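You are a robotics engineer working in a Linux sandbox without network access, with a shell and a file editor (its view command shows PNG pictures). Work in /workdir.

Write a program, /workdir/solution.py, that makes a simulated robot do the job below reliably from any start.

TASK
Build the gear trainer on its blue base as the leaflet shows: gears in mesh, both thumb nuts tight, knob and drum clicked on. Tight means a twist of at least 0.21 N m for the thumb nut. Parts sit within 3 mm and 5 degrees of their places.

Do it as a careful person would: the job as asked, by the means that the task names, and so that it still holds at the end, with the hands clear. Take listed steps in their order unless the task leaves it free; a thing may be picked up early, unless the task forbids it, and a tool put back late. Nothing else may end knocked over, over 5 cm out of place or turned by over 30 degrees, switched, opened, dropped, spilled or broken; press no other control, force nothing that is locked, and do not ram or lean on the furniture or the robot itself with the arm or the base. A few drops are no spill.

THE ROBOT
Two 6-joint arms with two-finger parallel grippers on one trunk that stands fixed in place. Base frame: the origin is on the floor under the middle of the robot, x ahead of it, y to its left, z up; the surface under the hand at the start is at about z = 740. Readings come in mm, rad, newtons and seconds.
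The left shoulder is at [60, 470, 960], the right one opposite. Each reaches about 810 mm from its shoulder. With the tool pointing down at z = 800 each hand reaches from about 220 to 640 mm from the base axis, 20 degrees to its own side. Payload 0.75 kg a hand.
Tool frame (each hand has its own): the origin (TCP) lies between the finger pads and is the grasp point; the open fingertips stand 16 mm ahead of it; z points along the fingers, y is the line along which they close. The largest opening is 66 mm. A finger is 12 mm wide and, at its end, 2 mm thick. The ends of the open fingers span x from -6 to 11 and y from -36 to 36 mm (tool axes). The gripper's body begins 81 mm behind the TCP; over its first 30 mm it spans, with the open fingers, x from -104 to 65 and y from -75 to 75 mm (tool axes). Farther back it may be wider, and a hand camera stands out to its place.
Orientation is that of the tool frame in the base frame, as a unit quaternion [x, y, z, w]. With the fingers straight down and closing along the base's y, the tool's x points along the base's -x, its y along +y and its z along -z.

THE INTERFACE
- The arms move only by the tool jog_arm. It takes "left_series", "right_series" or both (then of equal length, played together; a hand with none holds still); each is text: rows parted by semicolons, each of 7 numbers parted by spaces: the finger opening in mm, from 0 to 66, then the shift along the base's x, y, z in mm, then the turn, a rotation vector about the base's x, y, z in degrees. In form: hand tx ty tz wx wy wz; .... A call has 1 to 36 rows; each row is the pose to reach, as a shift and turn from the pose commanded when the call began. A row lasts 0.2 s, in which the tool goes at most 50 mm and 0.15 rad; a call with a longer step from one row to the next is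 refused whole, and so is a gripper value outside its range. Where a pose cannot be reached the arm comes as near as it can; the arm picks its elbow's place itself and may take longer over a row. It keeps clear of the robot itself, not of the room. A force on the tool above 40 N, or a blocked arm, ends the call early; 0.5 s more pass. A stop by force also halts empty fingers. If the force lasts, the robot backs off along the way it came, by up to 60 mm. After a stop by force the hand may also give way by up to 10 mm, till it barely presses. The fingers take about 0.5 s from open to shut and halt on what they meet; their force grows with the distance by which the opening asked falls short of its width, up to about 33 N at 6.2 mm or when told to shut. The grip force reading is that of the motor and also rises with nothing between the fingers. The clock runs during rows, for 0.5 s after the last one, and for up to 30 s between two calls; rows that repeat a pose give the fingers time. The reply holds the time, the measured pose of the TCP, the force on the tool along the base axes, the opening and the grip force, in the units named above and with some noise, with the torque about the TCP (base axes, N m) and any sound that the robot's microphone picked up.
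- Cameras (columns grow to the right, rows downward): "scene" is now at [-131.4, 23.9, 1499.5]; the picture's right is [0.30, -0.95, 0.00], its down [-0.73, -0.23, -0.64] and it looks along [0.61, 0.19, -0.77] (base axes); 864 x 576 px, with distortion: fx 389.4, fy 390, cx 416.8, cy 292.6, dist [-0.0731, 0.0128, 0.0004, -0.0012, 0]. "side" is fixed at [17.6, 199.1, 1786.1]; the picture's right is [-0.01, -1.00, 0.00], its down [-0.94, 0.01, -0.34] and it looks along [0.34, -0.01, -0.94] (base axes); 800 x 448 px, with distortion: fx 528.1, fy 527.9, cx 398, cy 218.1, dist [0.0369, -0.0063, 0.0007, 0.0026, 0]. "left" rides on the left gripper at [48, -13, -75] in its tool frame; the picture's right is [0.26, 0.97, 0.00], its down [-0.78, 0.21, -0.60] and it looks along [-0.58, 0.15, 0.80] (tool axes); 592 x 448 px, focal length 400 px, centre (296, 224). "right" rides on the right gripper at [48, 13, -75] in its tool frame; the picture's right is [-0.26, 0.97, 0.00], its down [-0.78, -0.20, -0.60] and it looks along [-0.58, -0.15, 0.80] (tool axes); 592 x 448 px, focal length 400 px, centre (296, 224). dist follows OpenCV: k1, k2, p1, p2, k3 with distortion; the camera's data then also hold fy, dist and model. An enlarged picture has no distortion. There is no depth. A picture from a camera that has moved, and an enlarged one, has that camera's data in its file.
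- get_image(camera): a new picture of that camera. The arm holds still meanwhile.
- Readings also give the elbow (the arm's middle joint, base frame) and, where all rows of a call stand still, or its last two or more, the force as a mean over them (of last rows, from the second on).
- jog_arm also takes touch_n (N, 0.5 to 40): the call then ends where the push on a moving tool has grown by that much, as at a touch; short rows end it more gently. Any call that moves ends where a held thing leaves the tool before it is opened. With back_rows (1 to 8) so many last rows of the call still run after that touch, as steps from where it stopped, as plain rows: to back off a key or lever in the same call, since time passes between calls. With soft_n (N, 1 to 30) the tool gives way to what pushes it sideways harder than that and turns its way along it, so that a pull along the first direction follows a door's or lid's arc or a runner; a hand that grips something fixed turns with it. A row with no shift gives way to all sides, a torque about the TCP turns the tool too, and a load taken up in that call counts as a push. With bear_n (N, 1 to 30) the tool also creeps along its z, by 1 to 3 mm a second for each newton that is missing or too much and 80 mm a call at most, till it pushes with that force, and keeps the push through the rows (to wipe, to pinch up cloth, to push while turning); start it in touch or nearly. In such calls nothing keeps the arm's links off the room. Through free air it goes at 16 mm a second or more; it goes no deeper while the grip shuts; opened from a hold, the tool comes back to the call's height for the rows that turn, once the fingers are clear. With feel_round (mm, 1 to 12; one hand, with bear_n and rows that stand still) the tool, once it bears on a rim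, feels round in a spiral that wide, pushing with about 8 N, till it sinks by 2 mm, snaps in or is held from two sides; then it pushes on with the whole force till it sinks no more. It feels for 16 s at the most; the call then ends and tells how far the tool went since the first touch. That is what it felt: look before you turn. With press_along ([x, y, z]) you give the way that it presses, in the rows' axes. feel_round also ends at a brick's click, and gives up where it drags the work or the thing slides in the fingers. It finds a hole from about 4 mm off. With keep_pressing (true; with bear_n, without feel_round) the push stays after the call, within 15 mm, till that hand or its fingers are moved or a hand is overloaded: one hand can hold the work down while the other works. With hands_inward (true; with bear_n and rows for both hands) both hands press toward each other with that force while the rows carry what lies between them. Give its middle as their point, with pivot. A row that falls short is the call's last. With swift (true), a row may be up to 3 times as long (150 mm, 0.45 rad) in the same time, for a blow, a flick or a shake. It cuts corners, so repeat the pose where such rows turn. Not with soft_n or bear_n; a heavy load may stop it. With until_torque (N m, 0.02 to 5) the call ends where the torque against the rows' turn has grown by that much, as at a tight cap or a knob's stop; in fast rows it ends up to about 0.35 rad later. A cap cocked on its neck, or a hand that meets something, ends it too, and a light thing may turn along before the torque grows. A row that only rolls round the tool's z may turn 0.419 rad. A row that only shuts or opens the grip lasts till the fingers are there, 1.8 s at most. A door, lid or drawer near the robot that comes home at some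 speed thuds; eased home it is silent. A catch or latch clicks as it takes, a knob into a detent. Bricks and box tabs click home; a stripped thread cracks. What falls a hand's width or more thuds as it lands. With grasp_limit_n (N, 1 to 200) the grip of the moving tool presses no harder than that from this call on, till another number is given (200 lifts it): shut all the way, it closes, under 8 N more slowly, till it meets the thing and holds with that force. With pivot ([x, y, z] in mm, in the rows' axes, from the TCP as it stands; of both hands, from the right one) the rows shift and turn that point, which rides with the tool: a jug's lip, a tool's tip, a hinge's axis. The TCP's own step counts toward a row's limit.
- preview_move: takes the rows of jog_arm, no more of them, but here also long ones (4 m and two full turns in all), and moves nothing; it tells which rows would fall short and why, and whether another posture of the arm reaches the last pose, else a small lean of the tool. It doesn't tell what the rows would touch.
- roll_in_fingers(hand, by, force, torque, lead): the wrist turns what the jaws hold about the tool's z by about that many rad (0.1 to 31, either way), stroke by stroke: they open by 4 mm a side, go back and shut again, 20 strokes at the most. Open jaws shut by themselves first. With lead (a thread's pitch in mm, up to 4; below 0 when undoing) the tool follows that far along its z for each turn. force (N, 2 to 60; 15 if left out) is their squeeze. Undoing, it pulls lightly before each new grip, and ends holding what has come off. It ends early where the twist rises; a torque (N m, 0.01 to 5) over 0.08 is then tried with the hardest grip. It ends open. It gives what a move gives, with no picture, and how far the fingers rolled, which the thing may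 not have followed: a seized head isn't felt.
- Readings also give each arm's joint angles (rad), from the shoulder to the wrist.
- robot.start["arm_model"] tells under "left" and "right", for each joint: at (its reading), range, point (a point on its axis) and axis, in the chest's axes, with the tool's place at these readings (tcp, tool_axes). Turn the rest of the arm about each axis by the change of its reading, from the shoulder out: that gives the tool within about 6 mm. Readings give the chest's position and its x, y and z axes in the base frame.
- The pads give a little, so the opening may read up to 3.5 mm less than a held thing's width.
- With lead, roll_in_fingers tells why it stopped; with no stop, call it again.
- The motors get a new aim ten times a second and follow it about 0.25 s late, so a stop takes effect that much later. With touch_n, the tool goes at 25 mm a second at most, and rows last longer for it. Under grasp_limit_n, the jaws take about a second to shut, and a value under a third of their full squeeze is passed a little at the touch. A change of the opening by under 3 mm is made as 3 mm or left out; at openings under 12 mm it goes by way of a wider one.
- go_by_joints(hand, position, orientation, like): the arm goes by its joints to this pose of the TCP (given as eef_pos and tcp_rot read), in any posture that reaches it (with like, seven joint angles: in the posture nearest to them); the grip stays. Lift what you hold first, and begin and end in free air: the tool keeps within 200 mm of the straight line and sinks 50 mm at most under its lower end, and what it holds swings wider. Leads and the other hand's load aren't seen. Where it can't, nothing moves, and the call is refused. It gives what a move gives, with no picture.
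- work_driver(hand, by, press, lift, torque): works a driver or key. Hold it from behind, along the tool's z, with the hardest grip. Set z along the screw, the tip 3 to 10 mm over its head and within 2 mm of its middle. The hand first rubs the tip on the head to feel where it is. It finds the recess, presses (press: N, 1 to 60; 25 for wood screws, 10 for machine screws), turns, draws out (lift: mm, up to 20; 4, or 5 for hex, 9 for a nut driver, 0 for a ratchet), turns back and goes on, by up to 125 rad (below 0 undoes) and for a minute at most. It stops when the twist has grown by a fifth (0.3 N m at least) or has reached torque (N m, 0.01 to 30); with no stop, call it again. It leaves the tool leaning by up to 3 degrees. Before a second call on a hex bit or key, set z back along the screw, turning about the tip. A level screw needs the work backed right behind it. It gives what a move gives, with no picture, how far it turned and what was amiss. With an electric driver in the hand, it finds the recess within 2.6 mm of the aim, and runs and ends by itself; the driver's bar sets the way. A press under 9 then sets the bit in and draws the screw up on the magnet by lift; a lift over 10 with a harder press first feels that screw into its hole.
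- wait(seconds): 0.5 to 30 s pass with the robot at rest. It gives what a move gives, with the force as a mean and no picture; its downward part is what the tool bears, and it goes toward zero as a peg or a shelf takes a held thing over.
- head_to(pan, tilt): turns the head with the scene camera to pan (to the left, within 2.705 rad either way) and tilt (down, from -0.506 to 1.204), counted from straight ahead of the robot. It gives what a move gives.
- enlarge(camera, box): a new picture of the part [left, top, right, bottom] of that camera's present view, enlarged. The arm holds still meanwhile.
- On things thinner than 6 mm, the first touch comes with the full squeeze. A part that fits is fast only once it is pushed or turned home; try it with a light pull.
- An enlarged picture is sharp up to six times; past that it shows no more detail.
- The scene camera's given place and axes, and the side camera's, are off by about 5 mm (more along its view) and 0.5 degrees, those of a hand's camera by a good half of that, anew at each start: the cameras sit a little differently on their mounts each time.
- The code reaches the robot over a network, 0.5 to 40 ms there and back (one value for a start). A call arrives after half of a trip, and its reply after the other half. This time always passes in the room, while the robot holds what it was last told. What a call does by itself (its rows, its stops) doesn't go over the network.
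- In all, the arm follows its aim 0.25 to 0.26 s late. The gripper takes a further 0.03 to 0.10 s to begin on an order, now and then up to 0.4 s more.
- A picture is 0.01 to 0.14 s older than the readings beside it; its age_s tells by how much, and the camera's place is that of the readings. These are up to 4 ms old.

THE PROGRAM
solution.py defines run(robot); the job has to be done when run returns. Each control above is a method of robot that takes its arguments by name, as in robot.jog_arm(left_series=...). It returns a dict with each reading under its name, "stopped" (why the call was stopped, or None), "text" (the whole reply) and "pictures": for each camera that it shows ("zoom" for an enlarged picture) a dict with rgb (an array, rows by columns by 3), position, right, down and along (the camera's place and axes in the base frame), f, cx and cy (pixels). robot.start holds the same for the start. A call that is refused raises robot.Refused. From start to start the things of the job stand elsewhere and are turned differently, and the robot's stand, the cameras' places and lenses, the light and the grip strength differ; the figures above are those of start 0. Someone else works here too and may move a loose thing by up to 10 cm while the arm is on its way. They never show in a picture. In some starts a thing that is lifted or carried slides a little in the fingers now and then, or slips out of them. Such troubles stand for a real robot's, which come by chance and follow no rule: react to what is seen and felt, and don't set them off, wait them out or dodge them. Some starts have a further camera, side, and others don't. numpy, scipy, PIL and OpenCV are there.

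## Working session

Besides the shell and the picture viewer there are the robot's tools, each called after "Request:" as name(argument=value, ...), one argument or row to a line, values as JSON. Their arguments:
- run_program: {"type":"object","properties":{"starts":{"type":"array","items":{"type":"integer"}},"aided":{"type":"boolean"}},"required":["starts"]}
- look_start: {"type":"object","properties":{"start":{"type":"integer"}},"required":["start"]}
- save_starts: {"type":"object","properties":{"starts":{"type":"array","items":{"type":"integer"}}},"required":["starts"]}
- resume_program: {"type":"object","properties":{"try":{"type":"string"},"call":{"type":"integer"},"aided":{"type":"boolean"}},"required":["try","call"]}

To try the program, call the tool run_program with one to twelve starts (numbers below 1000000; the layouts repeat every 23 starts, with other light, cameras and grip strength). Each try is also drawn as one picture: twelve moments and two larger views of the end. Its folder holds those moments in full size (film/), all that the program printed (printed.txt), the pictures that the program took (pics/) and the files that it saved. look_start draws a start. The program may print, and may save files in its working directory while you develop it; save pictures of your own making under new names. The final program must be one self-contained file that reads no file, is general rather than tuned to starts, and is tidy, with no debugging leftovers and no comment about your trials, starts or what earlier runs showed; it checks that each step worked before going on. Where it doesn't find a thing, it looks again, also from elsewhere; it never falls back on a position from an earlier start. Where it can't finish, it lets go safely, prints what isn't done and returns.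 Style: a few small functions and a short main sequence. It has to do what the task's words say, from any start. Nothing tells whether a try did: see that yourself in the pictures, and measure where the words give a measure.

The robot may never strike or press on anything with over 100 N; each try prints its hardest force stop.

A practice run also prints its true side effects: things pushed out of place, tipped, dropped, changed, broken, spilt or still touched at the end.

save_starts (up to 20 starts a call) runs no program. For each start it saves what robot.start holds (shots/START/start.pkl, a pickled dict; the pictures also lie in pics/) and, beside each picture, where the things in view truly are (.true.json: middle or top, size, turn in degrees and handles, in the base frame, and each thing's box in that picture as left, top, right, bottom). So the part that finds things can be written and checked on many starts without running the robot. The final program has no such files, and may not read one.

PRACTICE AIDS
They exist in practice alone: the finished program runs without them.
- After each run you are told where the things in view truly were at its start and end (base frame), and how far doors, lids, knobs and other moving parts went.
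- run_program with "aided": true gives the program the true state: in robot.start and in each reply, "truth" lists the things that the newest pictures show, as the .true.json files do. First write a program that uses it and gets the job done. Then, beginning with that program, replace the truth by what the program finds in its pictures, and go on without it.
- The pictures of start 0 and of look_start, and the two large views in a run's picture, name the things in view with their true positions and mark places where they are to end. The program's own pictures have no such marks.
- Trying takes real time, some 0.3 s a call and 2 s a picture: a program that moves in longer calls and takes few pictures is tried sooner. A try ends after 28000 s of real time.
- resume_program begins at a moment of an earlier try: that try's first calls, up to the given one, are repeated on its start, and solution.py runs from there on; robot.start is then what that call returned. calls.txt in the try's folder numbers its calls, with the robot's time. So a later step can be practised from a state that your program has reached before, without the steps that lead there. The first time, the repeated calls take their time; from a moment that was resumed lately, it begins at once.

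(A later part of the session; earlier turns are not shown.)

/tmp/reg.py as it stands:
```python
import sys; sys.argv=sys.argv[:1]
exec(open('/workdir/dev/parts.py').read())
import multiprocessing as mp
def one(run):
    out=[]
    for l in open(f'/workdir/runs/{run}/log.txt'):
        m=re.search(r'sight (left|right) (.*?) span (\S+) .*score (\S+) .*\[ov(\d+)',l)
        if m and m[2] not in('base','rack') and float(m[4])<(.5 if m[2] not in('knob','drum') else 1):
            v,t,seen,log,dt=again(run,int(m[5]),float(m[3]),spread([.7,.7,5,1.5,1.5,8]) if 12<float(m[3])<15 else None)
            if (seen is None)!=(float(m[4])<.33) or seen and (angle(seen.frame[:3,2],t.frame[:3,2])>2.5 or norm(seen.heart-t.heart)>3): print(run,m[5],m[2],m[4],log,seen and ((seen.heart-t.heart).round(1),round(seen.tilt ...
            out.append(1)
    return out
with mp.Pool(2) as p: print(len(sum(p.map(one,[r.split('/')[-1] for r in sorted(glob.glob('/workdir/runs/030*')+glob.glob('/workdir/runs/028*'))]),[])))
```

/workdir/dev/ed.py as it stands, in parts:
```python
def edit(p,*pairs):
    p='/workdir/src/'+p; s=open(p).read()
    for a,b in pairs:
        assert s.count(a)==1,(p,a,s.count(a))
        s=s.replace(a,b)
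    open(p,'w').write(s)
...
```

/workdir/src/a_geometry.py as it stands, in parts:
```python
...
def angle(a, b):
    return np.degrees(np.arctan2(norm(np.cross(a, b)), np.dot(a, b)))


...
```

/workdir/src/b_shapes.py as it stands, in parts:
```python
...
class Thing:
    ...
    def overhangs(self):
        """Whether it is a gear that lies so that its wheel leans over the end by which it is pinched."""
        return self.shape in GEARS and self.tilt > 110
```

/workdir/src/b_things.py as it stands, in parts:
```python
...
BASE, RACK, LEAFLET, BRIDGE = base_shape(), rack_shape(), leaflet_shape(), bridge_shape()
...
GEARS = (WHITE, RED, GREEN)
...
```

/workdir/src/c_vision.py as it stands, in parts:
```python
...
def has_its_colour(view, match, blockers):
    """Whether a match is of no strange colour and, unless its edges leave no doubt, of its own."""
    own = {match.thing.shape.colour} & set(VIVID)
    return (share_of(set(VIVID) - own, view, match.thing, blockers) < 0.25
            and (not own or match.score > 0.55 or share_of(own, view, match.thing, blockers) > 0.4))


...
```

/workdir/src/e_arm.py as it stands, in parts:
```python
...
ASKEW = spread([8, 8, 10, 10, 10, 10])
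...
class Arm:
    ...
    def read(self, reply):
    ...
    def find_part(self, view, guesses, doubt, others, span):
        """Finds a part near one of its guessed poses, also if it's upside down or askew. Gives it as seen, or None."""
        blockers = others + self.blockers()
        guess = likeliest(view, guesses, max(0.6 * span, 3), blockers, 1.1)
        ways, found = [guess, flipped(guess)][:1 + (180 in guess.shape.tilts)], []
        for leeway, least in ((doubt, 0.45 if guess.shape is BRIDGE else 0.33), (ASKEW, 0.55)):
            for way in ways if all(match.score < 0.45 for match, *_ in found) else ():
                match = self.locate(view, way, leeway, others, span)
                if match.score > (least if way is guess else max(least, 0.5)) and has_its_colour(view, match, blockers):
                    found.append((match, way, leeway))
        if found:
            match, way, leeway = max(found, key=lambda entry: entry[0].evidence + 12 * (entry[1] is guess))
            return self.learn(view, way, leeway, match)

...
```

```bash
cd /workdir; cat src/g_skills.py
```

```text
# ---------------------------------------------------------------- moving about

TOUCH = np.zeros(3)         # as a force: the way may not be free, but no push is wanted


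def raised(frame, height):
    return shift(0, 0, height) @ frame


def travel(arm, target, relief):
    """Goes up, across and down, high enough for the hand and what it holds."""
    start, goal, here = arm.joints, arm.joints_for(target), arm.tool
    way = target[:3, 3] - here[:3, 3]
    shares = np.r_[0, eased(int(max(norm(way) / 28, abs(goal - start).max() / 0.09)) + 2)]
    across = np.array([forward(arm.hand, start + (goal - start) * share + arm.errors[:6])[0] for share in shares])
    across[:, :3, 3] = here[:3, 3] + np.outer(shares, way)
    room = relief.room(across, max(arm.gap, arm.opening))
    if arm.load:
        room = np.minimum(room, relief.over(across @ arm.load.frame, arm.load.shape.points))
    far = norm(way[:2]) > 100
    across[:, 2, 3] = max((across[:, 2, 3] + np.maximum(15 + 7 * far - room, 0)).max(), (TABLE + 115) * far)
    up, down = (between(a, b, eased(int(abs(a[2, 3] - b[2, 3]) / 18) + 2))
                for a, b in ((here, across[0]), (across[-1], target)))
    if not arm.follow([*up, *across, *down]):
        raise Failed(f"the {arm.hand} arm was stopped on its way")


def parked(arm):
    return shift(300, -520 * SIDE[arm.hand], 1000) @ DOWN


def park(bench, busy=None):
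    """Takes the arms, but for a busy one, out of each other's way and out of the scene camera's view."""
    for arm in bench.arms:
        if arm is not busy and norm((arm.tool - parked(arm))[:3, 3]) > 50:
            travel(arm, parked(arm), Relief(bench.things))


def pointing(arm, place, lean, roll=0):
    """A tool pose at a place, with the fingers down but leaning away from the shoulder."""
    outward = np.degrees(np.arctan2(*(place - shoulder(arm.hand))[1::-1]))
    return shift(*place) @ spin(Z, outward) @ spin(Y, -lean) @ spin(Z, roll) @ DOWN


def viewpoint(arm, place, relief, roll=0, distances=(150, 200, 250)):
    """The cost and the pose of the best stand for a hand whose camera is to see a place."""
    tools = np.array([pointing(arm, place, lean, roll) @ shift(25, 0, -far)
                      for lean, far in product(range(0, 61, 10), distances)])
    costs = strain(arm, tools) + norm(tools[:, :3, 3] - place, axis=1) / 50
    costs[relief.room(tools, WIDE) < 30] = np.inf
    return costs.min(), tools[costs.argmin()]


def calibrate(bench, arm):
    """Looks at the base from three sides, to find the errors of the arm's readings and of its camera's mount."""
    park(bench, arm)
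    relief, views, seen = Relief(bench.things), [arm.view()], 0
    for roll in (0, 75, -75, 35, -35):
        cost, tool = viewpoint(arm, bench.base.heart, relief, roll)
        if np.isfinite(cost) and seen < 3:
            travel(arm, tool, relief)
            views.append(arm.view())
            if not seen:
                arm.find_mount(views)
            seen += all(arm.sight(views[-1], bench.base, FIXED, bench.things, least=0.5).thing for _ in range(2))
    note("calibrated", arm.hand, np.degrees(arm.errors[:6]), arm.errors[6:12], "sd", np.sqrt(np.diag(arm.doubt)) * np.r_[[57.3] * 6, [1] * 6, [57.3] * 3])  #dev
    if not seen:
        raise Failed(f"the {arm.hand} hand's camera doesn't find the base")


def look_from_over(bench, place, distances):
    """Takes the hand that suits best to where its camera sees a place. Gives its arm, or None."""
    relief = Relief(bench.things)
    (cost, tool), arm = min(((viewpoint(arm, place, relief, 0, distances), arm) for arm in bench.arms),
                            key=lambda choice: choice[0][0])
    if np.isfinite(cost):
        park(bench, arm)
        arm.opening = WIDE
        travel(arm, tool, relief)
        return arm


def look_round(bench):
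    """Looks for missing parts: with the scene camera, then from place to place with the hands' cameras."""
    park(bench)
    bench.survey()
    for y, x in product((0, 170, 340, -170, -340), (120, -120)):
        if not any(map(bench.missing, PARTS)):
            return
        note("look round", [shape.name for shape in PARTS if bench.missing(shape)], x, y)  #dev
        if arm := look_from_over(bench, apply(bench.base.frame, (x, y, 0)), (230, 280)):
            bench.search([arm.view()], arm.blockers())
    bench.ghosts.clear()


# ---------------------------------------------------------------- handling parts

def turned_like(thing, frame):
    """A part's frame, turned about its own z to be as like another frame as can be, unless that turn matters."""
    if thing.shape is BRIDGE:
        return max(alike(BRIDGE, thing.frame), key=lambda turned: turned[:3, 0] @ frame[:3, 0])
    return pose(turn_between(frame[:3, 2], thing.frame[:3, 2]) @ frame[:3, :3], thing.frame[:3, 3])


def home_in(arm, target, tolerance):
    """Goes to a pose again and again, till the joints' friction leaves only a small miss."""
    for attempt in range(9):
        arm.move(target, 6)
        if norm((arm.tool - target)[:3, 3] * (1, 1, 0.6)) < tolerance + attempt ** 2 / 18:
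            return
    raise Failed(f"the {arm.hand} hand can't get to its place")


def pick(bench, leg):
    """Looks at a part from afar and from close by, and pinches it."""
    arm, thing, tool = leg.arm, leg.thing, leg.tool
    park(bench, arm)
    relief = Relief(bench.things)
    arm.opening = min(leg.grip.width + leg.slack, WIDE)
    out = -tool[:3, 2] if thing.overhangs else Z
    afar = (90, 0, 4) if np.isfinite(strain(arm, (tool @ shift(0, 0, -90))[None], 0.02)[0]) else (0, 70, 4)
    for back, up, across in (afar, (0, 22, 1)):
        lookout = shift(*up * out) @ tool @ shift(0, 0, -back)
        travel(arm, raised(lookout, max(15 - relief.room(lookout[None], arm.opening)[0], 0)), relief)
        level = thing.tilt % 178 < 2
        doubt = spread([across, across, 0.3, 0.2, 0.2, 5] if level else [across, across, 1.5, 4, 4, 6])
        view = arm.view()
        seen = arm.find_part(view, lookalikes(thing), doubt, bench.besides(thing), 5 * across)
        if seen is None:
            bench.things.remove(thing)
            bench.ghosts.append(thing)
            bench.search([view], arm.blockers(), [SURE])
            raise Failed(f"the {thing.shape.name} isn't where it was")
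        tool = turned_like(seen, thing.frame) @ inv(thing.frame) @ tool
        moved = norm(seen.heart - thing.heart) > 15 or angle(seen.frame[:3, 2], thing.frame[:3, 2]) > 15
        thing.frame = seen.frame
        if moved:
            raise Failed(f"the {thing.shape.name} has moved")
    home_in(arm, shift(*12 * out) @ tool, 2.5)
    home_in(arm, tool, 1.3)
    load = inv(arm.tool) @ thing.frame
    off_middle = apply(load, apply(inv(thing.frame) @ tool, TIP))[1]
    arm.set_fingers(0)
    note("gripped", thing.shape.name, "gap", arm.gap, "force", arm.reading("gripper_force"), "in tool", load[:3, 3], "planned", inv(leg.grip.tool)[:3, 3])  #dev
    bench.things.remove(thing)
    if not -4.5 < arm.gap - leg.grip.width < 2:
        arm.set_fingers(leg.grip.width + leg.slack)
        raise Failed(f"the fingers missed the {thing.shape.name}")
    arm.load = replace(thing, frame=shift(0, -off_middle, 0) @ load)


def bring(arm, frame, pace=6, force=None, **options):
    return arm.move(frame @ inv(arm.load.frame), pace, force, **options)


def height_over(arm, frame):
    return arm.held.frame[2, 3] - frame[2, 3]


def best_turn(arm, goal, relief):
    """The held part's goal, turned about its own z so as to suit the hand."""
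    goals = np.array([goal @ spin(Z, degrees) for degrees in range(0, 360, 180 if arm.load.shape is BRIDGE else 5)])
    tools = goals @ inv(arm.load.frame)
    clash = np.maximum(0.3 - relief.room(tools, arm.gap + 6), 0)
    costs = strain(arm, tools, 0.02) + (tools[:, 2, 1] / 0.22) ** 2 + 10 * (clash > 0) + 20 * clash
    costs += 0.12 * norm(arm.joints_for(tools) - arm.joints, axis=1) ** 2
    note("turn", costs.min(), "clash", clash[costs.argmin()])  #dev
    if costs.min() > 120:
        raise Failed(f"the {arm.load.shape.name} can't be put down in this grip")
    return goals[costs.argmin()]


def hover(bench, arm, goal, heights, must_see=True):
    """Brings the held part over a goal at falling heights, looking at each. Gives the goal turned like the part."""
    relief, grip = Relief(bench.things), arm.load.frame
    goal = best_turn(arm, goal, relief)
    for height in heights:
        target = raised(goal, height) @ inv(arm.load.frame)
        travel(arm, target, relief) if height == heights[0] else home_in(arm, target, 2.5)
        view, rack = arm.view(), bench.rack
        arm.take_bearing(view, bench.things)
        if norm(goal[:3, 3] - rack.heart) < 62:
            seen = arm.sight(view, rack, spread([1.5, 1.5, 0.3, 0.1, 0.1, 0.7]), bench.things).thing or rack
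            goal, rack.frame = seen.frame @ inv(rack.frame) @ goal, seen.frame
        if not arm.sight_load(view, bench.things) and must_see:
            raise Failed(f"the {arm.load.shape.name} isn't to be seen in the fingers")
        slid = step_between(grip, arm.load.frame, TIP)
        if norm(slid[:3]) > 3.5 or angle(grip[:3, 2], arm.load.frame[:3, 2]) > 6:
            return hover(bench, arm, goal, heights, must_see)
        goal = turned_like(replace(arm.load, frame=goal), arm.held.frame)
    return goal


def jiggle(arm, frame, radius):
    """Twists the held part to and fro about a frame, and leads it round a small circle."""
    twist = {RED: 20, GREEN: 12, BRIDGE: 1}.get(arm.load.shape, 5)
    sways = np.sin(np.linspace(0, np.pi, 20))[:, None] ** 0.5 * circle(20)
    frames = [shift(*radius * sway) @ frame @ spin(Z, twist * sway[1]) for sway in np.nan_to_num(sways)]
    arm.follow([frame @ inv(arm.load.frame) for frame in frames], TOUCH)


def sink(arm, goal, entry):
    """Lowers the held part in stages, and jiggles it where it sticks. Tells whether it got down."""
    for height in [*np.arange(entry - 4.5, 4, -11), -3]:
        bring(arm, raised(goal, height), 3, TOUCH)
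        for radius in (0, 2, None):
            left = height_over(arm, goal)
            note("sink", "aim", height, "at", step_between(goal, arm.held.frame, goal[:3, 3]) * (1, 1, 1, 57.3, 57.3, 57.3), "F", arm.reading("contact_force"))  #dev
            if left < max(height + 2.5 + 2 * (height < entry - 10), 2.2):
                break
            if radius is None:
                return left < min(4.5, entry - 3)
            felt = shift(*(arm.held.frame - goal)[:2, 3], 0) @ goal
            jiggle(arm, raised(goal if radius else felt, max(height, left - 5)), radius)
            goal = felt if arm.load.shape is PILLAR and left < entry - 4 else goal
            bring(arm, raised(goal, height), 3, TOUCH)
    return True


def insert(bench, arm, goal, entry):
    """Fits the held part, which meets its hole or shaft at the height entry. Gives the frame that it ends in."""
    for swung, across in ((0, 0), (2.5, 0), (-2.5, 0), (0, 2), (0, -2)):
        goal = hover(bench, arm, goal, (entry + 24, entry + 10))
        aside = swung * unit(np.cross(arm.tool[:3, 1], Z)) + across * unit(arm.tool[:3, 1] * (1, 1, 0))
        home_in(arm, shift(*aside) @ raised(goal, entry + 2.5) @ inv(arm.load.frame), 0.7)
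        if sink(arm, shift(*aside) @ goal, entry):
            return goal
        bring(arm, raised(goal, entry + 24), 5)
    raise Failed(f"the {arm.load.shape.name} doesn't go in")


def release(bench, arm, frame):
    """Lets go of the held part, which is expected to stay in the frame, and rises from it."""
    thing = replace(arm.load, frame=frame)
    arm.move(arm.tool, force=TOUCH)
    arm.load = None
    arm.set_fingers(arm.gap + 10)
    bench.things.append(thing)
    arm.move(raised(arm.tool, 25), 8)
    return thing


def set_down(bench, arm, frame):
    """Puts the held part on the table or into the rack."""
    if frame[2, 2] > 0.99 and frame[2, 3] > TABLE + 3:
        return release(bench, arm, insert(bench, arm, frame, 16))
    frame = hover(bench, arm, frame, (28, 14), must_see=False)
    home_in(arm, raised(frame, 4) @ inv(arm.load.frame), 2)
    bring(arm, raised(frame, -2), 2, TOUCH)
    return release(bench, arm, frame)


def set_aside(bench, arm):
    """Puts whatever the hand holds down in the best place on the table."""
    shape, relief = arm.load.shape, Relief(bench.things)
    frames, risks = resting_places(bench, shape, relief, rack=False)
    across = arm.load.frame[1]          # the line along which the fingers close, in the part's frame
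    grip = Grip(spin(Z, -np.degrees(np.arctan2(across[1], across[0]))) @ inv(arm.load.frame), arm.gap, 0, False)
    costs = rate_grips([(arm, grip)], shape, frames, relief, 12)[0][:, 0] + risks
    set_down(bench, arm, frames[costs.argmin()])


def look_at(bench, arm, thing, rises=(0,)):
    """Looks for a part on the trainer, at several heights over where it should be. Gives it as seen, or None."""
    view = arm.view()
    arm.take_bearing(view, bench.things)
    doubt = spread([0.7, 0.7, 5, 1.5, 1.5, 1 if thing.shape is BRIDGE else 8])
    guesses = [replace(guess, frame=raised(guess.frame, rise)) for guess in lookalikes(thing) for rise in rises]
    return arm.find_part(view, guesses, doubt, bench.besides(thing), 0)
```

```bash
cd /workdir; cat src/h_job.py; cat dev/hooks.py dev/build.py dev/parts.py dev/tr.sh dev/lg.sh dev/res.sh
```

```text
# ---------------------------------------------------------------- fastening

THREAD = 1.25       # the studs' pitch
STROKE = 155        # how far the wrist rolls to either side, in degrees
FIRM = (0.36, 0.3, 0.27)    # twists in N m that show a nut tight if read in one, two or three grips


def stand_over(bench, thing, place, opening):
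    """Brings the hand that suits best over a place on a fitted part, and looks at it. Gives the arm and its lean."""
    choices = list(product(bench.arms, (0, 2, 4, 6) if thing.shape is NUT else range(0, 36, 5)))
    tools = [raised(pointing(arm, place, lean), 22) @ shift(*-TIP) for arm, lean in choices]
    costs = [strain(arm, tool[None])[0] + 6 * lean * (thing.shape is NUT) for (arm, lean), tool in zip(choices, tools)]
    if not np.isfinite(min(costs)):
        raise Failed(f"no hand reaches the {thing.shape.name}")
    arm, lean = choices[np.argmin(costs)]
    note("over", thing.shape.name, arm.hand, lean, min(costs))  #dev
    park(bench, arm)
    arm.opening = opening
    travel(arm, tools[np.argmin(costs)], Relief(bench.things))
    if look_at(bench, arm, thing, (-4, 0, 4)) is None:
        raise Failed(f"the {thing.shape.name} isn't to be seen on the trainer")
    return arm, lean


def twist_home(arm):
    """Twists the held nut on by degrees, till it resists well. Gives the twist that it has borne."""
    borne = arm.reading("ft_torque")[2]
    for _ in range(6):
        if borne > FIRM[0]:
            break
        arm.jog([arm.aim @ spin(Z, 1.3)] * 3)
        borne = max(borne, arm.reading("ft_torque")[2])
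        note("twist", arm.roll, "T", arm.reading("ft_torque") * 100, "gap", arm.gap)  #dev
    return borne


def screw_on(arm, nut, home, at):
    """Turns the held nut till the wrist is at its end or the nut resists. Gives the twist that it has borne."""
    seated = (nut.frame - home)[2, 3] < 0.4
    while arm.gap > 24:
        if seated and (borne := twist_home(arm)) > 0.13:
            return borne
        if arm.roll > STROKE - 8:
            break
        start, height = arm.roll, (nut.frame - home)[2, 3]
        turns = np.cumsum(np.minimum(0.3 * np.arange(1, 22) ** 1.7, 7.5 if height > 2 else 4.5))
        free = arm.follow([at(start + turned, height - 1.5 - THREAD * turned / 360)
                           for turned in np.unique(np.minimum(turns, STROKE - start))], TOUCH, until_torque=0.15)
        nut.frame = raised(home, max(height - THREAD * (arm.roll - start) / 360, 0))
        note("stroke", 0, "to", arm.roll, "height", height, "felt", apply(arm.tool, TIP)[2] - home[2, 3] - 4.5, "T", arm.reading("ft_torque") * 100, "gap", arm.gap, "free", free)  #dev
        seated = not free or arm.reading("ft_torque")[2] > 0.17 or (nut.frame - home)[2, 3] < 0.1
    return 0.0


def tighten(bench, nut, home):
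    """Turns a nut down its stud, stroke by stroke. Tells whether it ends on the bridge and tight."""
    arm, lean = stand_over(bench, nut, apply(nut.frame, 4.5 * Z), 42)

    def at(roll, rise):
        return pointing(arm, apply(home, (4.5 + rise) * Z), lean, -roll) @ shift(*-TIP)

    twists, tight, held = [], False, True
    while held and not tight and len(twists) < 15:
        height = (nut.frame - home)[2, 3]
        start = (-50, 0, -90, 40)[len(twists) % 4] if any(twists) or height < 0.3 else -STROKE     # mid rolls grip best
        arm.follow([at(roll, height + 5) for roll in np.linspace(arm.roll, start, int(abs(arm.roll - start)) // 8 + 3)])
        home_in(arm, at(start, height), 1.6)
        arm.set_fingers(0)
        twists.append(screw_on(arm, nut, home, at))
        tight, held = any(sum(twist > least for twist in twists) > k for k, least in enumerate(FIRM)), arm.gap > 24
        arm.set_fingers(42)
    arm.move(raised(arm.tool, 20), 8)
    seen = look_at(bench, arm, nut, (-3, 0, 3))
    note("FAST", tight, np.array(twists) * 100, "counted", (nut.frame - home)[2, 3], "seen", seen and (seen.frame - home)[:3, 3])  #dev
    return tight and seen is not None and min(seen.frame[2, 3], nut.frame[2, 3]) < home[2, 3] + 2.5


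def click_on(bench, cap, home):
    """Presses on the knob or the drum with the shut fingers, harder and harder, till it snaps on."""
    def snapped():
        return any(norm(place - cap.heart) < 40 for arm in bench.arms for place in arm.snaps)

    if not snapped():
        top = apply(cap.frame, 17 * Z)
        arm, lean = stand_over(bench, cap, top, WIDE)
        lowest = TIP + 5 * X * (lean > 0)           # leaning fingers press with the edge of their tips
        tool = pointing(arm, top, lean) @ shift(*-lowest)
        arm.set_fingers(0)
        home_in(arm, raised(tool, 5), 1.2)
        for force in (0, 8, 15, 21, 26, 30, 36, 46):
            free = arm.move(raised(tool, -3), 2, -force * Z)
            note("push", force, apply(arm.tool, lowest) - top, arm.reading("contact_force"), arm.reply["stopped"])  #dev
            if snapped() or not free:
                break
        arm.move(raised(tool, 20), 5, TOUCH)
    return snapped()


# ---------------------------------------------------------------- the job

MOST_TROUBLES = 10      # in one step


@dataclass
class Step:
    shape: Shape
    y: float                    # along the base
    z: float                    # to which the part's underside sinks without force
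    meets: float                # the height at which it meets its hole or shaft
    fasten: callable = None
    home: float = None          # the height at which it is fast
    fitted: Thing = None

    def part(self, bench):
        return Thing(self.shape, bench.base.frame @ shift(0, self.y, self.z))


def leaflet_steps():
    return [
        *(Step(BUSH, y, 9, 18) for y in (0, PITCH, -PITCH)),
        Step(WHITE, 0, 10, 26), Step(RED, PITCH, 10, 26), Step(GREEN, -PITCH, 10, 26),
        *(Step(PILLAR, y, 18, 85.3) for y in (STUD, -STUD)),
        Step(BRIDGE, 0, 61, 85.3),
        Step(BUSH, 0, 62, 82), Step(BUSH, PITCH, 62, 95), Step(BUSH, -PITCH, 62, 95),
        *(Step(NUT, y, 78.5, 85.3, tighten, 71) for y in (STUD, -STUD)),
        Step(KNOB, PITCH, 83.5, 95, click_on, 82.5), Step(DRUM, -PITCH, 83.5, 95, click_on, 82.5),
    ]


def move_to_wait(bench, thing, todo):
    """Takes a part to where it can wait for its turn. Tells whether there was a way."""
    its_turn = max(k for k, step in enumerate(todo) if step.shape is thing.shape)
    *later, part = (step.part(bench) for step in todo[:its_turn + 1])
    leg = plan(bench, thing, part.frame, later)
    note("WAIT", thing.shape.name, thing.heart, leg.arm.hand, leg.cost, leg.target[:3, 3])  #dev
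    if np.isfinite(leg.cost):
        pick(bench, leg)
        set_down(bench, leg.arm, leg.target)
    return np.isfinite(leg.cost)


def fetch(bench, todo):
    """Gets the next step's part into a hand that can fit it, by as many changes of grip as that takes."""
    part = todo[0].part(bench)
    for _ in range(8):
        if not bench.loose(part.shape):
            raise Failed(f"no {part.shape.name} is to be found")
        leg = min((plan(bench, thing, part.frame) for thing in bench.loose(part.shape)), key=lambda leg: leg.cost)
        note("LEG", part.shape.name, todo[0].y, leg.thing.heart, "tilt", leg.thing.tilt, leg.arm.hand, leg.cost, "last" if leg.last else leg.target[:3, 3], "lean", angle(leg.tool[:3, 2], -Z) * np.sign(leg.tool[2, 0]), "slack", leg.slack)  #dev
        if not np.isfinite(leg.cost):
            obstacles = filter(None, (in_the_way(bench, thing) for thing in bench.loose(part.shape)))
            if not any(move_to_wait(bench, obstacle, todo) for obstacle in obstacles):
                break
            continue
        pick(bench, leg)
        if leg.last:
            return leg.arm
        set_down(bench, leg.arm, leg.target)
    raise Failed(f"no hand can bring the {part.shape.name} to its place")


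def check_place(bench, arm, step, rises=(0,)):
    """Looks whether a step's part is in its place, and notes it as fitted, as still loose or as missing."""
    part = step.part(bench)
    seen = look_at(bench, arm, part, rises)
    if seen and ((rise := (seen.heart - part.heart)[2]) > -5 or seen.tilt > 10):
        aside = norm((seen.heart - part.heart)[:2])
        seen.loose = aside > 2.5 or seen.tilt > 4 or rise > (4 if step.fasten else 2.5)
        note("NOT HOME" if seen.loose else "DONE", step.shape.name, aside, rise, seen.tilt)  #dev
        step.fitted = None if seen.loose else part
        bench.things.append(step.fitted or seen)


def fit_part(bench, todo):
    """Puts the next step's part in its place, after fetching any parts that it would shut in."""
    step, part = todo[0], todo[0].part(bench)
    for thing in list(shut_in_by(bench, part)):
        if obstacle := in_the_way(bench, thing):
            move_to_wait(bench, obstacle, todo)
        move_to_wait(bench, thing, todo)
    arm = fetch(bench, todo)
    bench.things.remove(release(bench, arm, insert(bench, arm, part.frame, step.meets - step.z)))
    check_place(bench, arm, step)
    if not step.fitted:
        raise Failed(f"the {step.shape.name} isn't in its place")


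def fasten_part(bench, step):
    home = bench.base.frame @ shift(0, step.y, step.home)
    if not step.fasten(bench, step.fitted, home):
        raise Failed(f"the {step.shape.name} isn't fast")
    step.fitted.frame = home


def empty_hands(bench):
    for arm in bench.arms:
        if arm.load:
            set_aside(bench, arm)


def recover(bench, step):
    """Empties the hands and finds lost parts, which may also have dropped into their place."""
    empty_hands(bench)
    if bench.missing(step.shape) and not step.fitted:
        part = step.part(bench)
        if arm := look_from_over(bench, part.heart, (90, 120, 150)):
            check_place(bench, arm, step, np.arange(0, step.meets - step.z + 3, 4))
    if any(map(bench.missing, PARTS)):
        look_round(bench)


def build(bench, todo):
    """Works the steps off the list, trying each of them several times."""
    troubles = 0
    while todo:
        checkpoint(bench, todo)  #dev
        try:
            if troubles:
                recover(bench, todo[0])
            if not todo[0].fitted:
                fit_part(bench, todo)
            if todo[0].fasten:
                fasten_part(bench, todo[0])
            todo.pop(0)
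            troubles = 0
        except (Failed, bench.robot.Refused) as trouble:
            print("Trying again:", trouble)
            note("TROUBLE", trouble)  #dev
            troubles += 1
            if troubles > MOST_TROUBLES:
                raise


def get_ready(bench):
    """Clears the view, finds the base and the parts, and calibrates both arms against the base."""
    for arm in bench.arms:
        arm.move(parked(arm), 28)
    bench.find_fixtures()
    bench.survey()
    for arm in bench.arms:
        calibrate(bench, arm)
    if any(map(bench.missing, PARTS)):
        look_round(bench)


def withdraw(bench):
    """Puts down whatever is still held, and takes the hands clear."""
    for action in (empty_hands, empty_hands, park, park):
        with suppress(Failed, bench.robot.Refused):
            action(bench)


def run(robot):
    bench, todo = Bench(robot, [Arm(robot, hand) for hand in HANDS]), leaflet_steps()
    try:
        get_ready(bench)
        build(bench, todo)
    except (Failed, robot.Refused) as trouble:
        print(f"Not finished, as {trouble}. Still to do:", ", ".join(step.shape.name for step in todo))
    withdraw(bench)
    bench.zoom(bench.base.heart, (70, 150, 110))  #dev
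# appended to practice builds only
import sys, time, pickle, traceback, os
sys.path.insert(0, '/workdir/dev')
from dbg2 import overlay
np.set_printoptions(linewidth=400, suppress=True, precision=1)
_S = dict(n=0, t=0.0, pic=0, t0=time.time(), c0=time.process_time())
def note(*words, level=1, picture=None):
    tail = ''
    if picture is not None:
        _S['pic'] += 1
        view, things, blockers = picture
        cv2.imwrite(f"ov{_S['pic']:03d}.jpg", overlay(globals(), view, things, blockers)[..., ::-1], [1, 88]); tail = f" [ov{_S['pic']:03d} n{_S['n']}]"
        with open('views.pkl', 'ab') as f: pickle.dump((_S['pic'], _S['n'], view.frame, view.f, view.centre, [(t.shape.name, t.frame) for t in things], [(t.shape.name, t.frame) for t in blockers]), f)
    with open('log.txt', 'a') as f:
        f.write(f"{'  ' * (level - 1)}c{_S['n']} t{_S['t']:.0f} " + ' '.join(f'{w:.2f}' if isinstance(w, (float, np.floating)) or getattr(w, 'shape', 1) == () else str(w) for w in words) + tail + '\n')
def record(*row):
    with open('moves.pkl', 'ab') as f: pickle.dump(row, f)
_SHAPES = {s.name: s for s in (*PARTS, BASE, RACK, LEAFLET)}
def _flat(t): return t and (t.shape.name, t.frame, t.loose)
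def _full(t): return t and Thing(_SHAPES[t[0]], t[1], t[2])
def checkpoint(bench, todo):
    arms = [{**{k: v for k, v in vars(a).items() if k not in ('robot', 'reply')}, 'load': _flat(a.load)} for a in bench.arms]
    rest = {k: v for k, v in vars(bench).items() if k not in ('robot', 'arms', 'things', 'base', 'rack', 'ghosts')}
    pickle.dump((arms, rest, [_flat(t) for t in bench.things], len(todo), _S['t']), open(f"ck{_S['n']:04d}.pkl", 'wb'))
    note('CHECKPOINT', 16 - len(todo), 'cpu', time.process_time() - _S['c0'])
def restore(robot, path):
    arms, rest, things, left, _ = pickle.load(open(path, 'rb'))
    bench = object.__new__(Bench); bench.ghosts = []; vars(bench).update(rest, robot=robot, things=[_full(t) for t in things], arms=[])
    bench.base, bench.rack = bench.things[:2]
    for state in arms:
        arm = object.__new__(Arm); arm.snaps = []; vars(arm).update(state, robot=robot, reply=robot.start, load=_full(state['load'])); bench.arms.append(arm)
    return bench, leaflet_steps()[16 - left:]
_USUAL = ('left_', 'right_', 'chest', 'head', 'time', 'left joints', 'right joints', 'stops so far')
class Counting:
    def __init__(self, robot):
        self._robot, self.start, self.Refused = robot, robot.start, robot.Refused
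    def __getattr__(self, name):
        def call(**kw):
            r = getattr(self._robot, name)(**kw)
            _S['n'] += 1; _S['t'] = r.get('time', _S['t'])
            for line in r.get('text', '').splitlines() if name not in ('get_image', 'enlarge') else ():
                if line.strip() and not line.startswith(_USUAL): note('TEXT', line[:300])
            return r
        return call
_run = run
def run(robot):
    try: _run(Counting(robot))
    except Exception: note('CRASH', traceback.format_exc()); print('CRASH')
    note('END real', time.time() - _S['t0'], 'cpu', time.process_time() - _S['c0'])

def resume(path, steps=16):
    def go(robot):
        bench, todo = restore(robot, path)
        try: build(bench, todo[:steps] if steps < 0 else todo)
        except Failed as e: print('GAVE UP', e)
        park(bench)
        bench.zoom(bench.base.heart, (70, 150, 110))
    return go
if 'RESUME' in globals(): _run = resume(RESUME)
import sys, glob, re
# usage: build.py [final | experiment.py]
arg = sys.argv[1] if len(sys.argv) > 1 else None
s = ''.join(open(f).read() for f in sorted(glob.glob('/workdir/src/*.py')))
if arg == 'final':
    s = ''.join(l for l in s.splitlines(True) if not l.rstrip().endswith('#dev')).rstrip() + '\n'
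else:
    s += (open(arg).read() if arg else '') + '\n' + open('/workdir/dev/hooks.py').read()
open('/workdir/solution.py', 'w').write(s); compile(s, 'solution.py', 'exec'); print(len(s.splitlines()), 'lines')
"""replays find_part on recorded part sightings"""
exec(open('/workdir/dev/views.py').read())
import re, time
LOG=[]
note=lambda *a,**k: LOG.append(a)
class Stub(Arm):
    def __init__(s,view,B):
        s.mount=np.eye(4); s._t=view.frame.copy(); s.B=B; s.hand='x'; s.errors=np.zeros(15); s.doubt=np.zeros((15,15)); s.doubt[9:,9:]=spread([.7,.7,.7,.25,.25,.25])
    tool=property(lambda s:s._t)
    def slopes(s,p): return np.c_[np.zeros((6,9)),np.eye(6)]
    def blockers(s): return []
def again(run,ov,span=20,doubt=None):
    v,t,B=getview(run,ov); LOG.clear(); level=t.tilt%178<2
    doubt=spread([4,4,.3,.2,.2,5] if level else [4,4,1.5,4,4,6]) if doubt is None else doubt
    t0=time.time(); seen=Stub(v,B).find_part(v,lookalikes(t),doubt,B,span)
    return v,t,seen,[(round(float(l[8]),2),l[10],round(float(l[12]))) for l in LOG],time.time()-t0
if __name__=='__main__' and len(sys.argv)>2:
    ims=[]
    for ov in map(int,sys.argv[2:]):
        v,t,seen,log,dt=again(sys.argv[1],ov); print(ov,t.shape.name,log,seen and ((seen.heart-t.heart).round(1),round(seen.tilt)),round(dt,1))
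        ims.append(crop(v,seen or t,90,2,True))
    Image.fromarray(np.hstack(ims)).save('/tmp/a.png')
#!/bin/bash
# tr.sh RUNPREFIX : troubles per start
for d in /workdir/runs/$1*; do r=$(basename $d); echo "== $r"; /workdir/dev/lg.sh $r | grep -E "TROUBLE|NOT HOME|WAIT|FAST|TEXT|CRASH|look round" | grep -vE "torque grew|snap|left the tool" | cut -c1-150 | head -${2:-14}; done
#!/bin/bash
# lg.sh RUN [from] [to] [all]
f=$(ls -d /workdir/runs/$1*|head -1)/log.txt
awk -v a=${2:-0} -v b=${3:-99999} '{n=substr($1,2)+0; if(n>=a&&n<=b)print}' $f | if [ -z "$4" ]; then grep -v '^  '; else cat; fi | grep -v 'stops so far' | sed -E 's/ +/ /g; s/\[ /[/g; s/\. / /g; s/\.\]/]/g; s/-0( |\])/0\1/g; s/; the commanded pose.*//; s/, approached as far as the arm can//; s/ \(the readings are from.*//; s/ \(1 is at the shoulder\)//' | cut -c1-200
#!/bin/bash
# res.sh RUN CALL : build a solution that resumes from that checkpoint
echo "RESUME = '/workdir/runs/$1/ck$(printf %04d $2).pkl'" > /tmp/res.py; ls /workdir/runs/$1/ck$(printf %04d $2).pkl && python /workdir/dev/build.py /tmp/res.py
```

```bash
cd /workdir; cat dev/ed.py; python - <<'E'
exec(open('dev/ed.py').read())
edit('b_shapes.py', ('''        return self.shape in GEARS and self.tilt > 110
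''','''        return self.shape in GEARS and self.tilt > 110

    def strays(self, other, limit):
        """Whether it lies more than limit mm or degrees from another thing."""
        return max(norm(self.heart - other.heart), angle(self.frame[:3, 2], other.frame[:3, 2])) > limit
'''))
edit('e_arm.py', ('''0.45 if guess.shape is BRIDGE else 0.33), (ASKEW, 0.55)):''','''0.45 if guess.shape is BRIDGE else 0.3), (ASKEW, 0.55)):'''),
('''                if match.score > (least if way is guess else max(least, 0.5)) and has_its_colour(view, match, blockers):
''','''                if (match.score > (least if way is guess else max(least, 0.5)) and has_its_colour(view, match, blockers)
                        and all(match.thing.strays(earlier.thing, 10) for earlier, *_ in found)):
'''))
edit('g_skills.py', ('''        moved = norm(seen.heart - thing.heart) > 15 or angle(seen.frame[:3, 2], thing.frame[:3, 2]) > 15
        thing.frame = seen.frame
''','''        moved, thing.frame = seen.strays(thing, 15), seen.frame
'''))
E
python dev/build.py; nproc; time python /tmp/reg.py 2>&1 | tail -40
```

```text
def edit(p,*pairs):
    p='/workdir/src/'+p; s=open(p).read()
    for a,b in pairs:
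        assert s.count(a)==1,(p,a,s.count(a))
        s=s.replace(a,b)
    open(p,'w').write(s)
def cut(p,start,end,new):
    p='/workdir/src/'+p; s=open(p).read(); a=s.index(start); b=s.index(end,a) if end else len(s); open(p,'w').write(s[:a]+new+s[b:])
1881 lines
2
028_start76 056 green gear 0.28 [(0.36, 167, 0), (0.46, 171, 11)] (array([ 0.3,  1. , -0. ]), 0)
028_start80 037 white gear 0.47 [(0.59, 233, 36)] (array([ 0.8,  0.2, -0.1]), 36)
028_start76 057 green gear 0.27 [(0.31, 157, 0), (0.76, 188, 22)] (array([-0.4, -2.5,  0.1]), 22)
030_start100 038 white gear 0.44 [(0.31, 204, 39), (0.45, 205, 36)] (array([0.2, 0. , 0.4]), 39)
030_start100 110 bridge 0.42 [(0.43, 68, 0), (0.52, 69, 2)] None
030_start101 059 green gear 0.23 [(0.27, 216, 17), (0.71, 217, 18)] (array([  2.6,   3.4, -18.2]), 18)
030_start101 064 green gear 0.23 [(0.29, 216, 19), (0.71, 215, 18)] (array([  2.8,   4.1, -18.3]), 18)
030_start101 069 green gear 0.23 [(0.28, 214, 19), (0.71, 216, 18)] (array([  2.2,   4.6, -18.4]), 18)
030_start101 074 green gear 0.24 [(0.25, 215, 18), (0.69, 216, 18)] (array([  2.1,   4.2, -18. ]), 18)
030_start101 079 green gear 0.22 [(0.29, 216, 19), (0.71, 215, 18)] (array([  2.7,   3.9, -18.1]), 18)
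030_start94 116 bridge 0.41 [(0.44, 77, 0), (0.53, 72, 2)] None
030_start94 159 bridge 0.40 [(0.42, 62, 0), (0.54, 61, 4)] None
030_start96 139 bridge 0.38 [(0.42, 60, 0), (0.47, 58, 2)] None
030_start98 110 bridge 0.38 [(0.43, 101, 0), (0.55, 100, 2)] None
030_start99 018 bush 0.37 [(0.38, 102, 0), (0.39, 143, 180), (0.37, 92, 8), (0.64, 137, 167)] (array([ 2.1, -1.7, -1.5]), 167)
030_start99 022 bush 0.39 [(0.4, 102, 0), (0.4, 142, 180), (0.53, 101, 8), (0.65, 138, 167)] (array([ 2.1, -2. , -1.4]), 167)
030_start99 163 thumb nut 0.33 [(0.47, 91, 0), (0.61, 142, 180)] (array([1. , 0.5, 0.7]), 180)
030_start99 164 thumb nut 0.27 [(0.28, 93, 0), (0.52, 144, 180)] (array([2.1, 1.4, 0.7]), 180)
030_start99 167 thumb nut 0.47 [(0.48, 91, 0), (0.62, 142, 180)] (array([ 0.2, -0.1,  0.7]), 180)
030_start99 168 thumb nut 0.31 [(0.31, 93, 0), (0.53, 144, 180)] (array([0.2, 0. , 0.6]), 180)
030_start99 174 thumb nut 0.37 [(0.4, 81, 1), (0.54, 144, 179)] (array([0.2, 0.1, 5.1]), 179)
030_start99 176 thumb nut 0.41 [(0.43, 84, 1), (0.61, 149, 180)] (array([ 0.4, -0.2,  4.9]), 180)
030_start99 179 thumb nut 0.46 [(0.47, 83, 1), (0.6, 149, 180)] (array([ 0.3, -0. ,  4.8]), 180)
030_start99 180 thumb nut 0.29 [(0.37, 107, 112), (0.15, 131, 70), (0.49, 73, 120), (0.38, 85, 56)] (array([0. , 0.3, 0. ]), 112)
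030_start99 181 thumb nut 0.32 [(0.33, 71, 107), (0.37, 88, 71), (0.35, 73, 108), (0.51, 99, 68)] (array([1.5, 0.1, 0. ]), 107)
030_start99 186 thumb nut 0.44 [(0.44, 83, 1), (0.6, 149, 180)] (array([ 0.3, -0.2,  5. ]), 180)
030_start99 189 thumb nut 0.40 [(0.39, 84, 0), (0.56, 149, 180)] (array([ 0.3, -0.1,  4.8]), 180)
030_start99 192 thumb nut 0.46 [(0.51, 84, 1), (0.64, 149, 180)] (array([ 0.3, -0.1,  4.8]), 180)
030_start99 194 thumb nut 0.47 [(0.48, 86, 0), (0.6, 151, 180)] (array([ 0.3, -0.2,  4.8]), 180)
030_start99 197 thumb nut 0.43 [(0.48, 83, 0), (0.6, 149, 180)] (array([ 0.3, -0.1,  4.8]), 180)
030_start99 198 thumb nut 0.26 [(0.31, 107, 111), (0.18, 129, 75), (0.47, 73, 120), (0.32, 84, 57)] (array([-5.9, -1.4, -0.2]), 111)
030_start99 200 thumb nut 0.47 [(0.45, 83, 0), (0.59, 149, 180)] (array([ 0.3, -0.1,  4.9]), 180)
311
real	5m29.936s
user	8m22.339s
sys	0m7.778s
```

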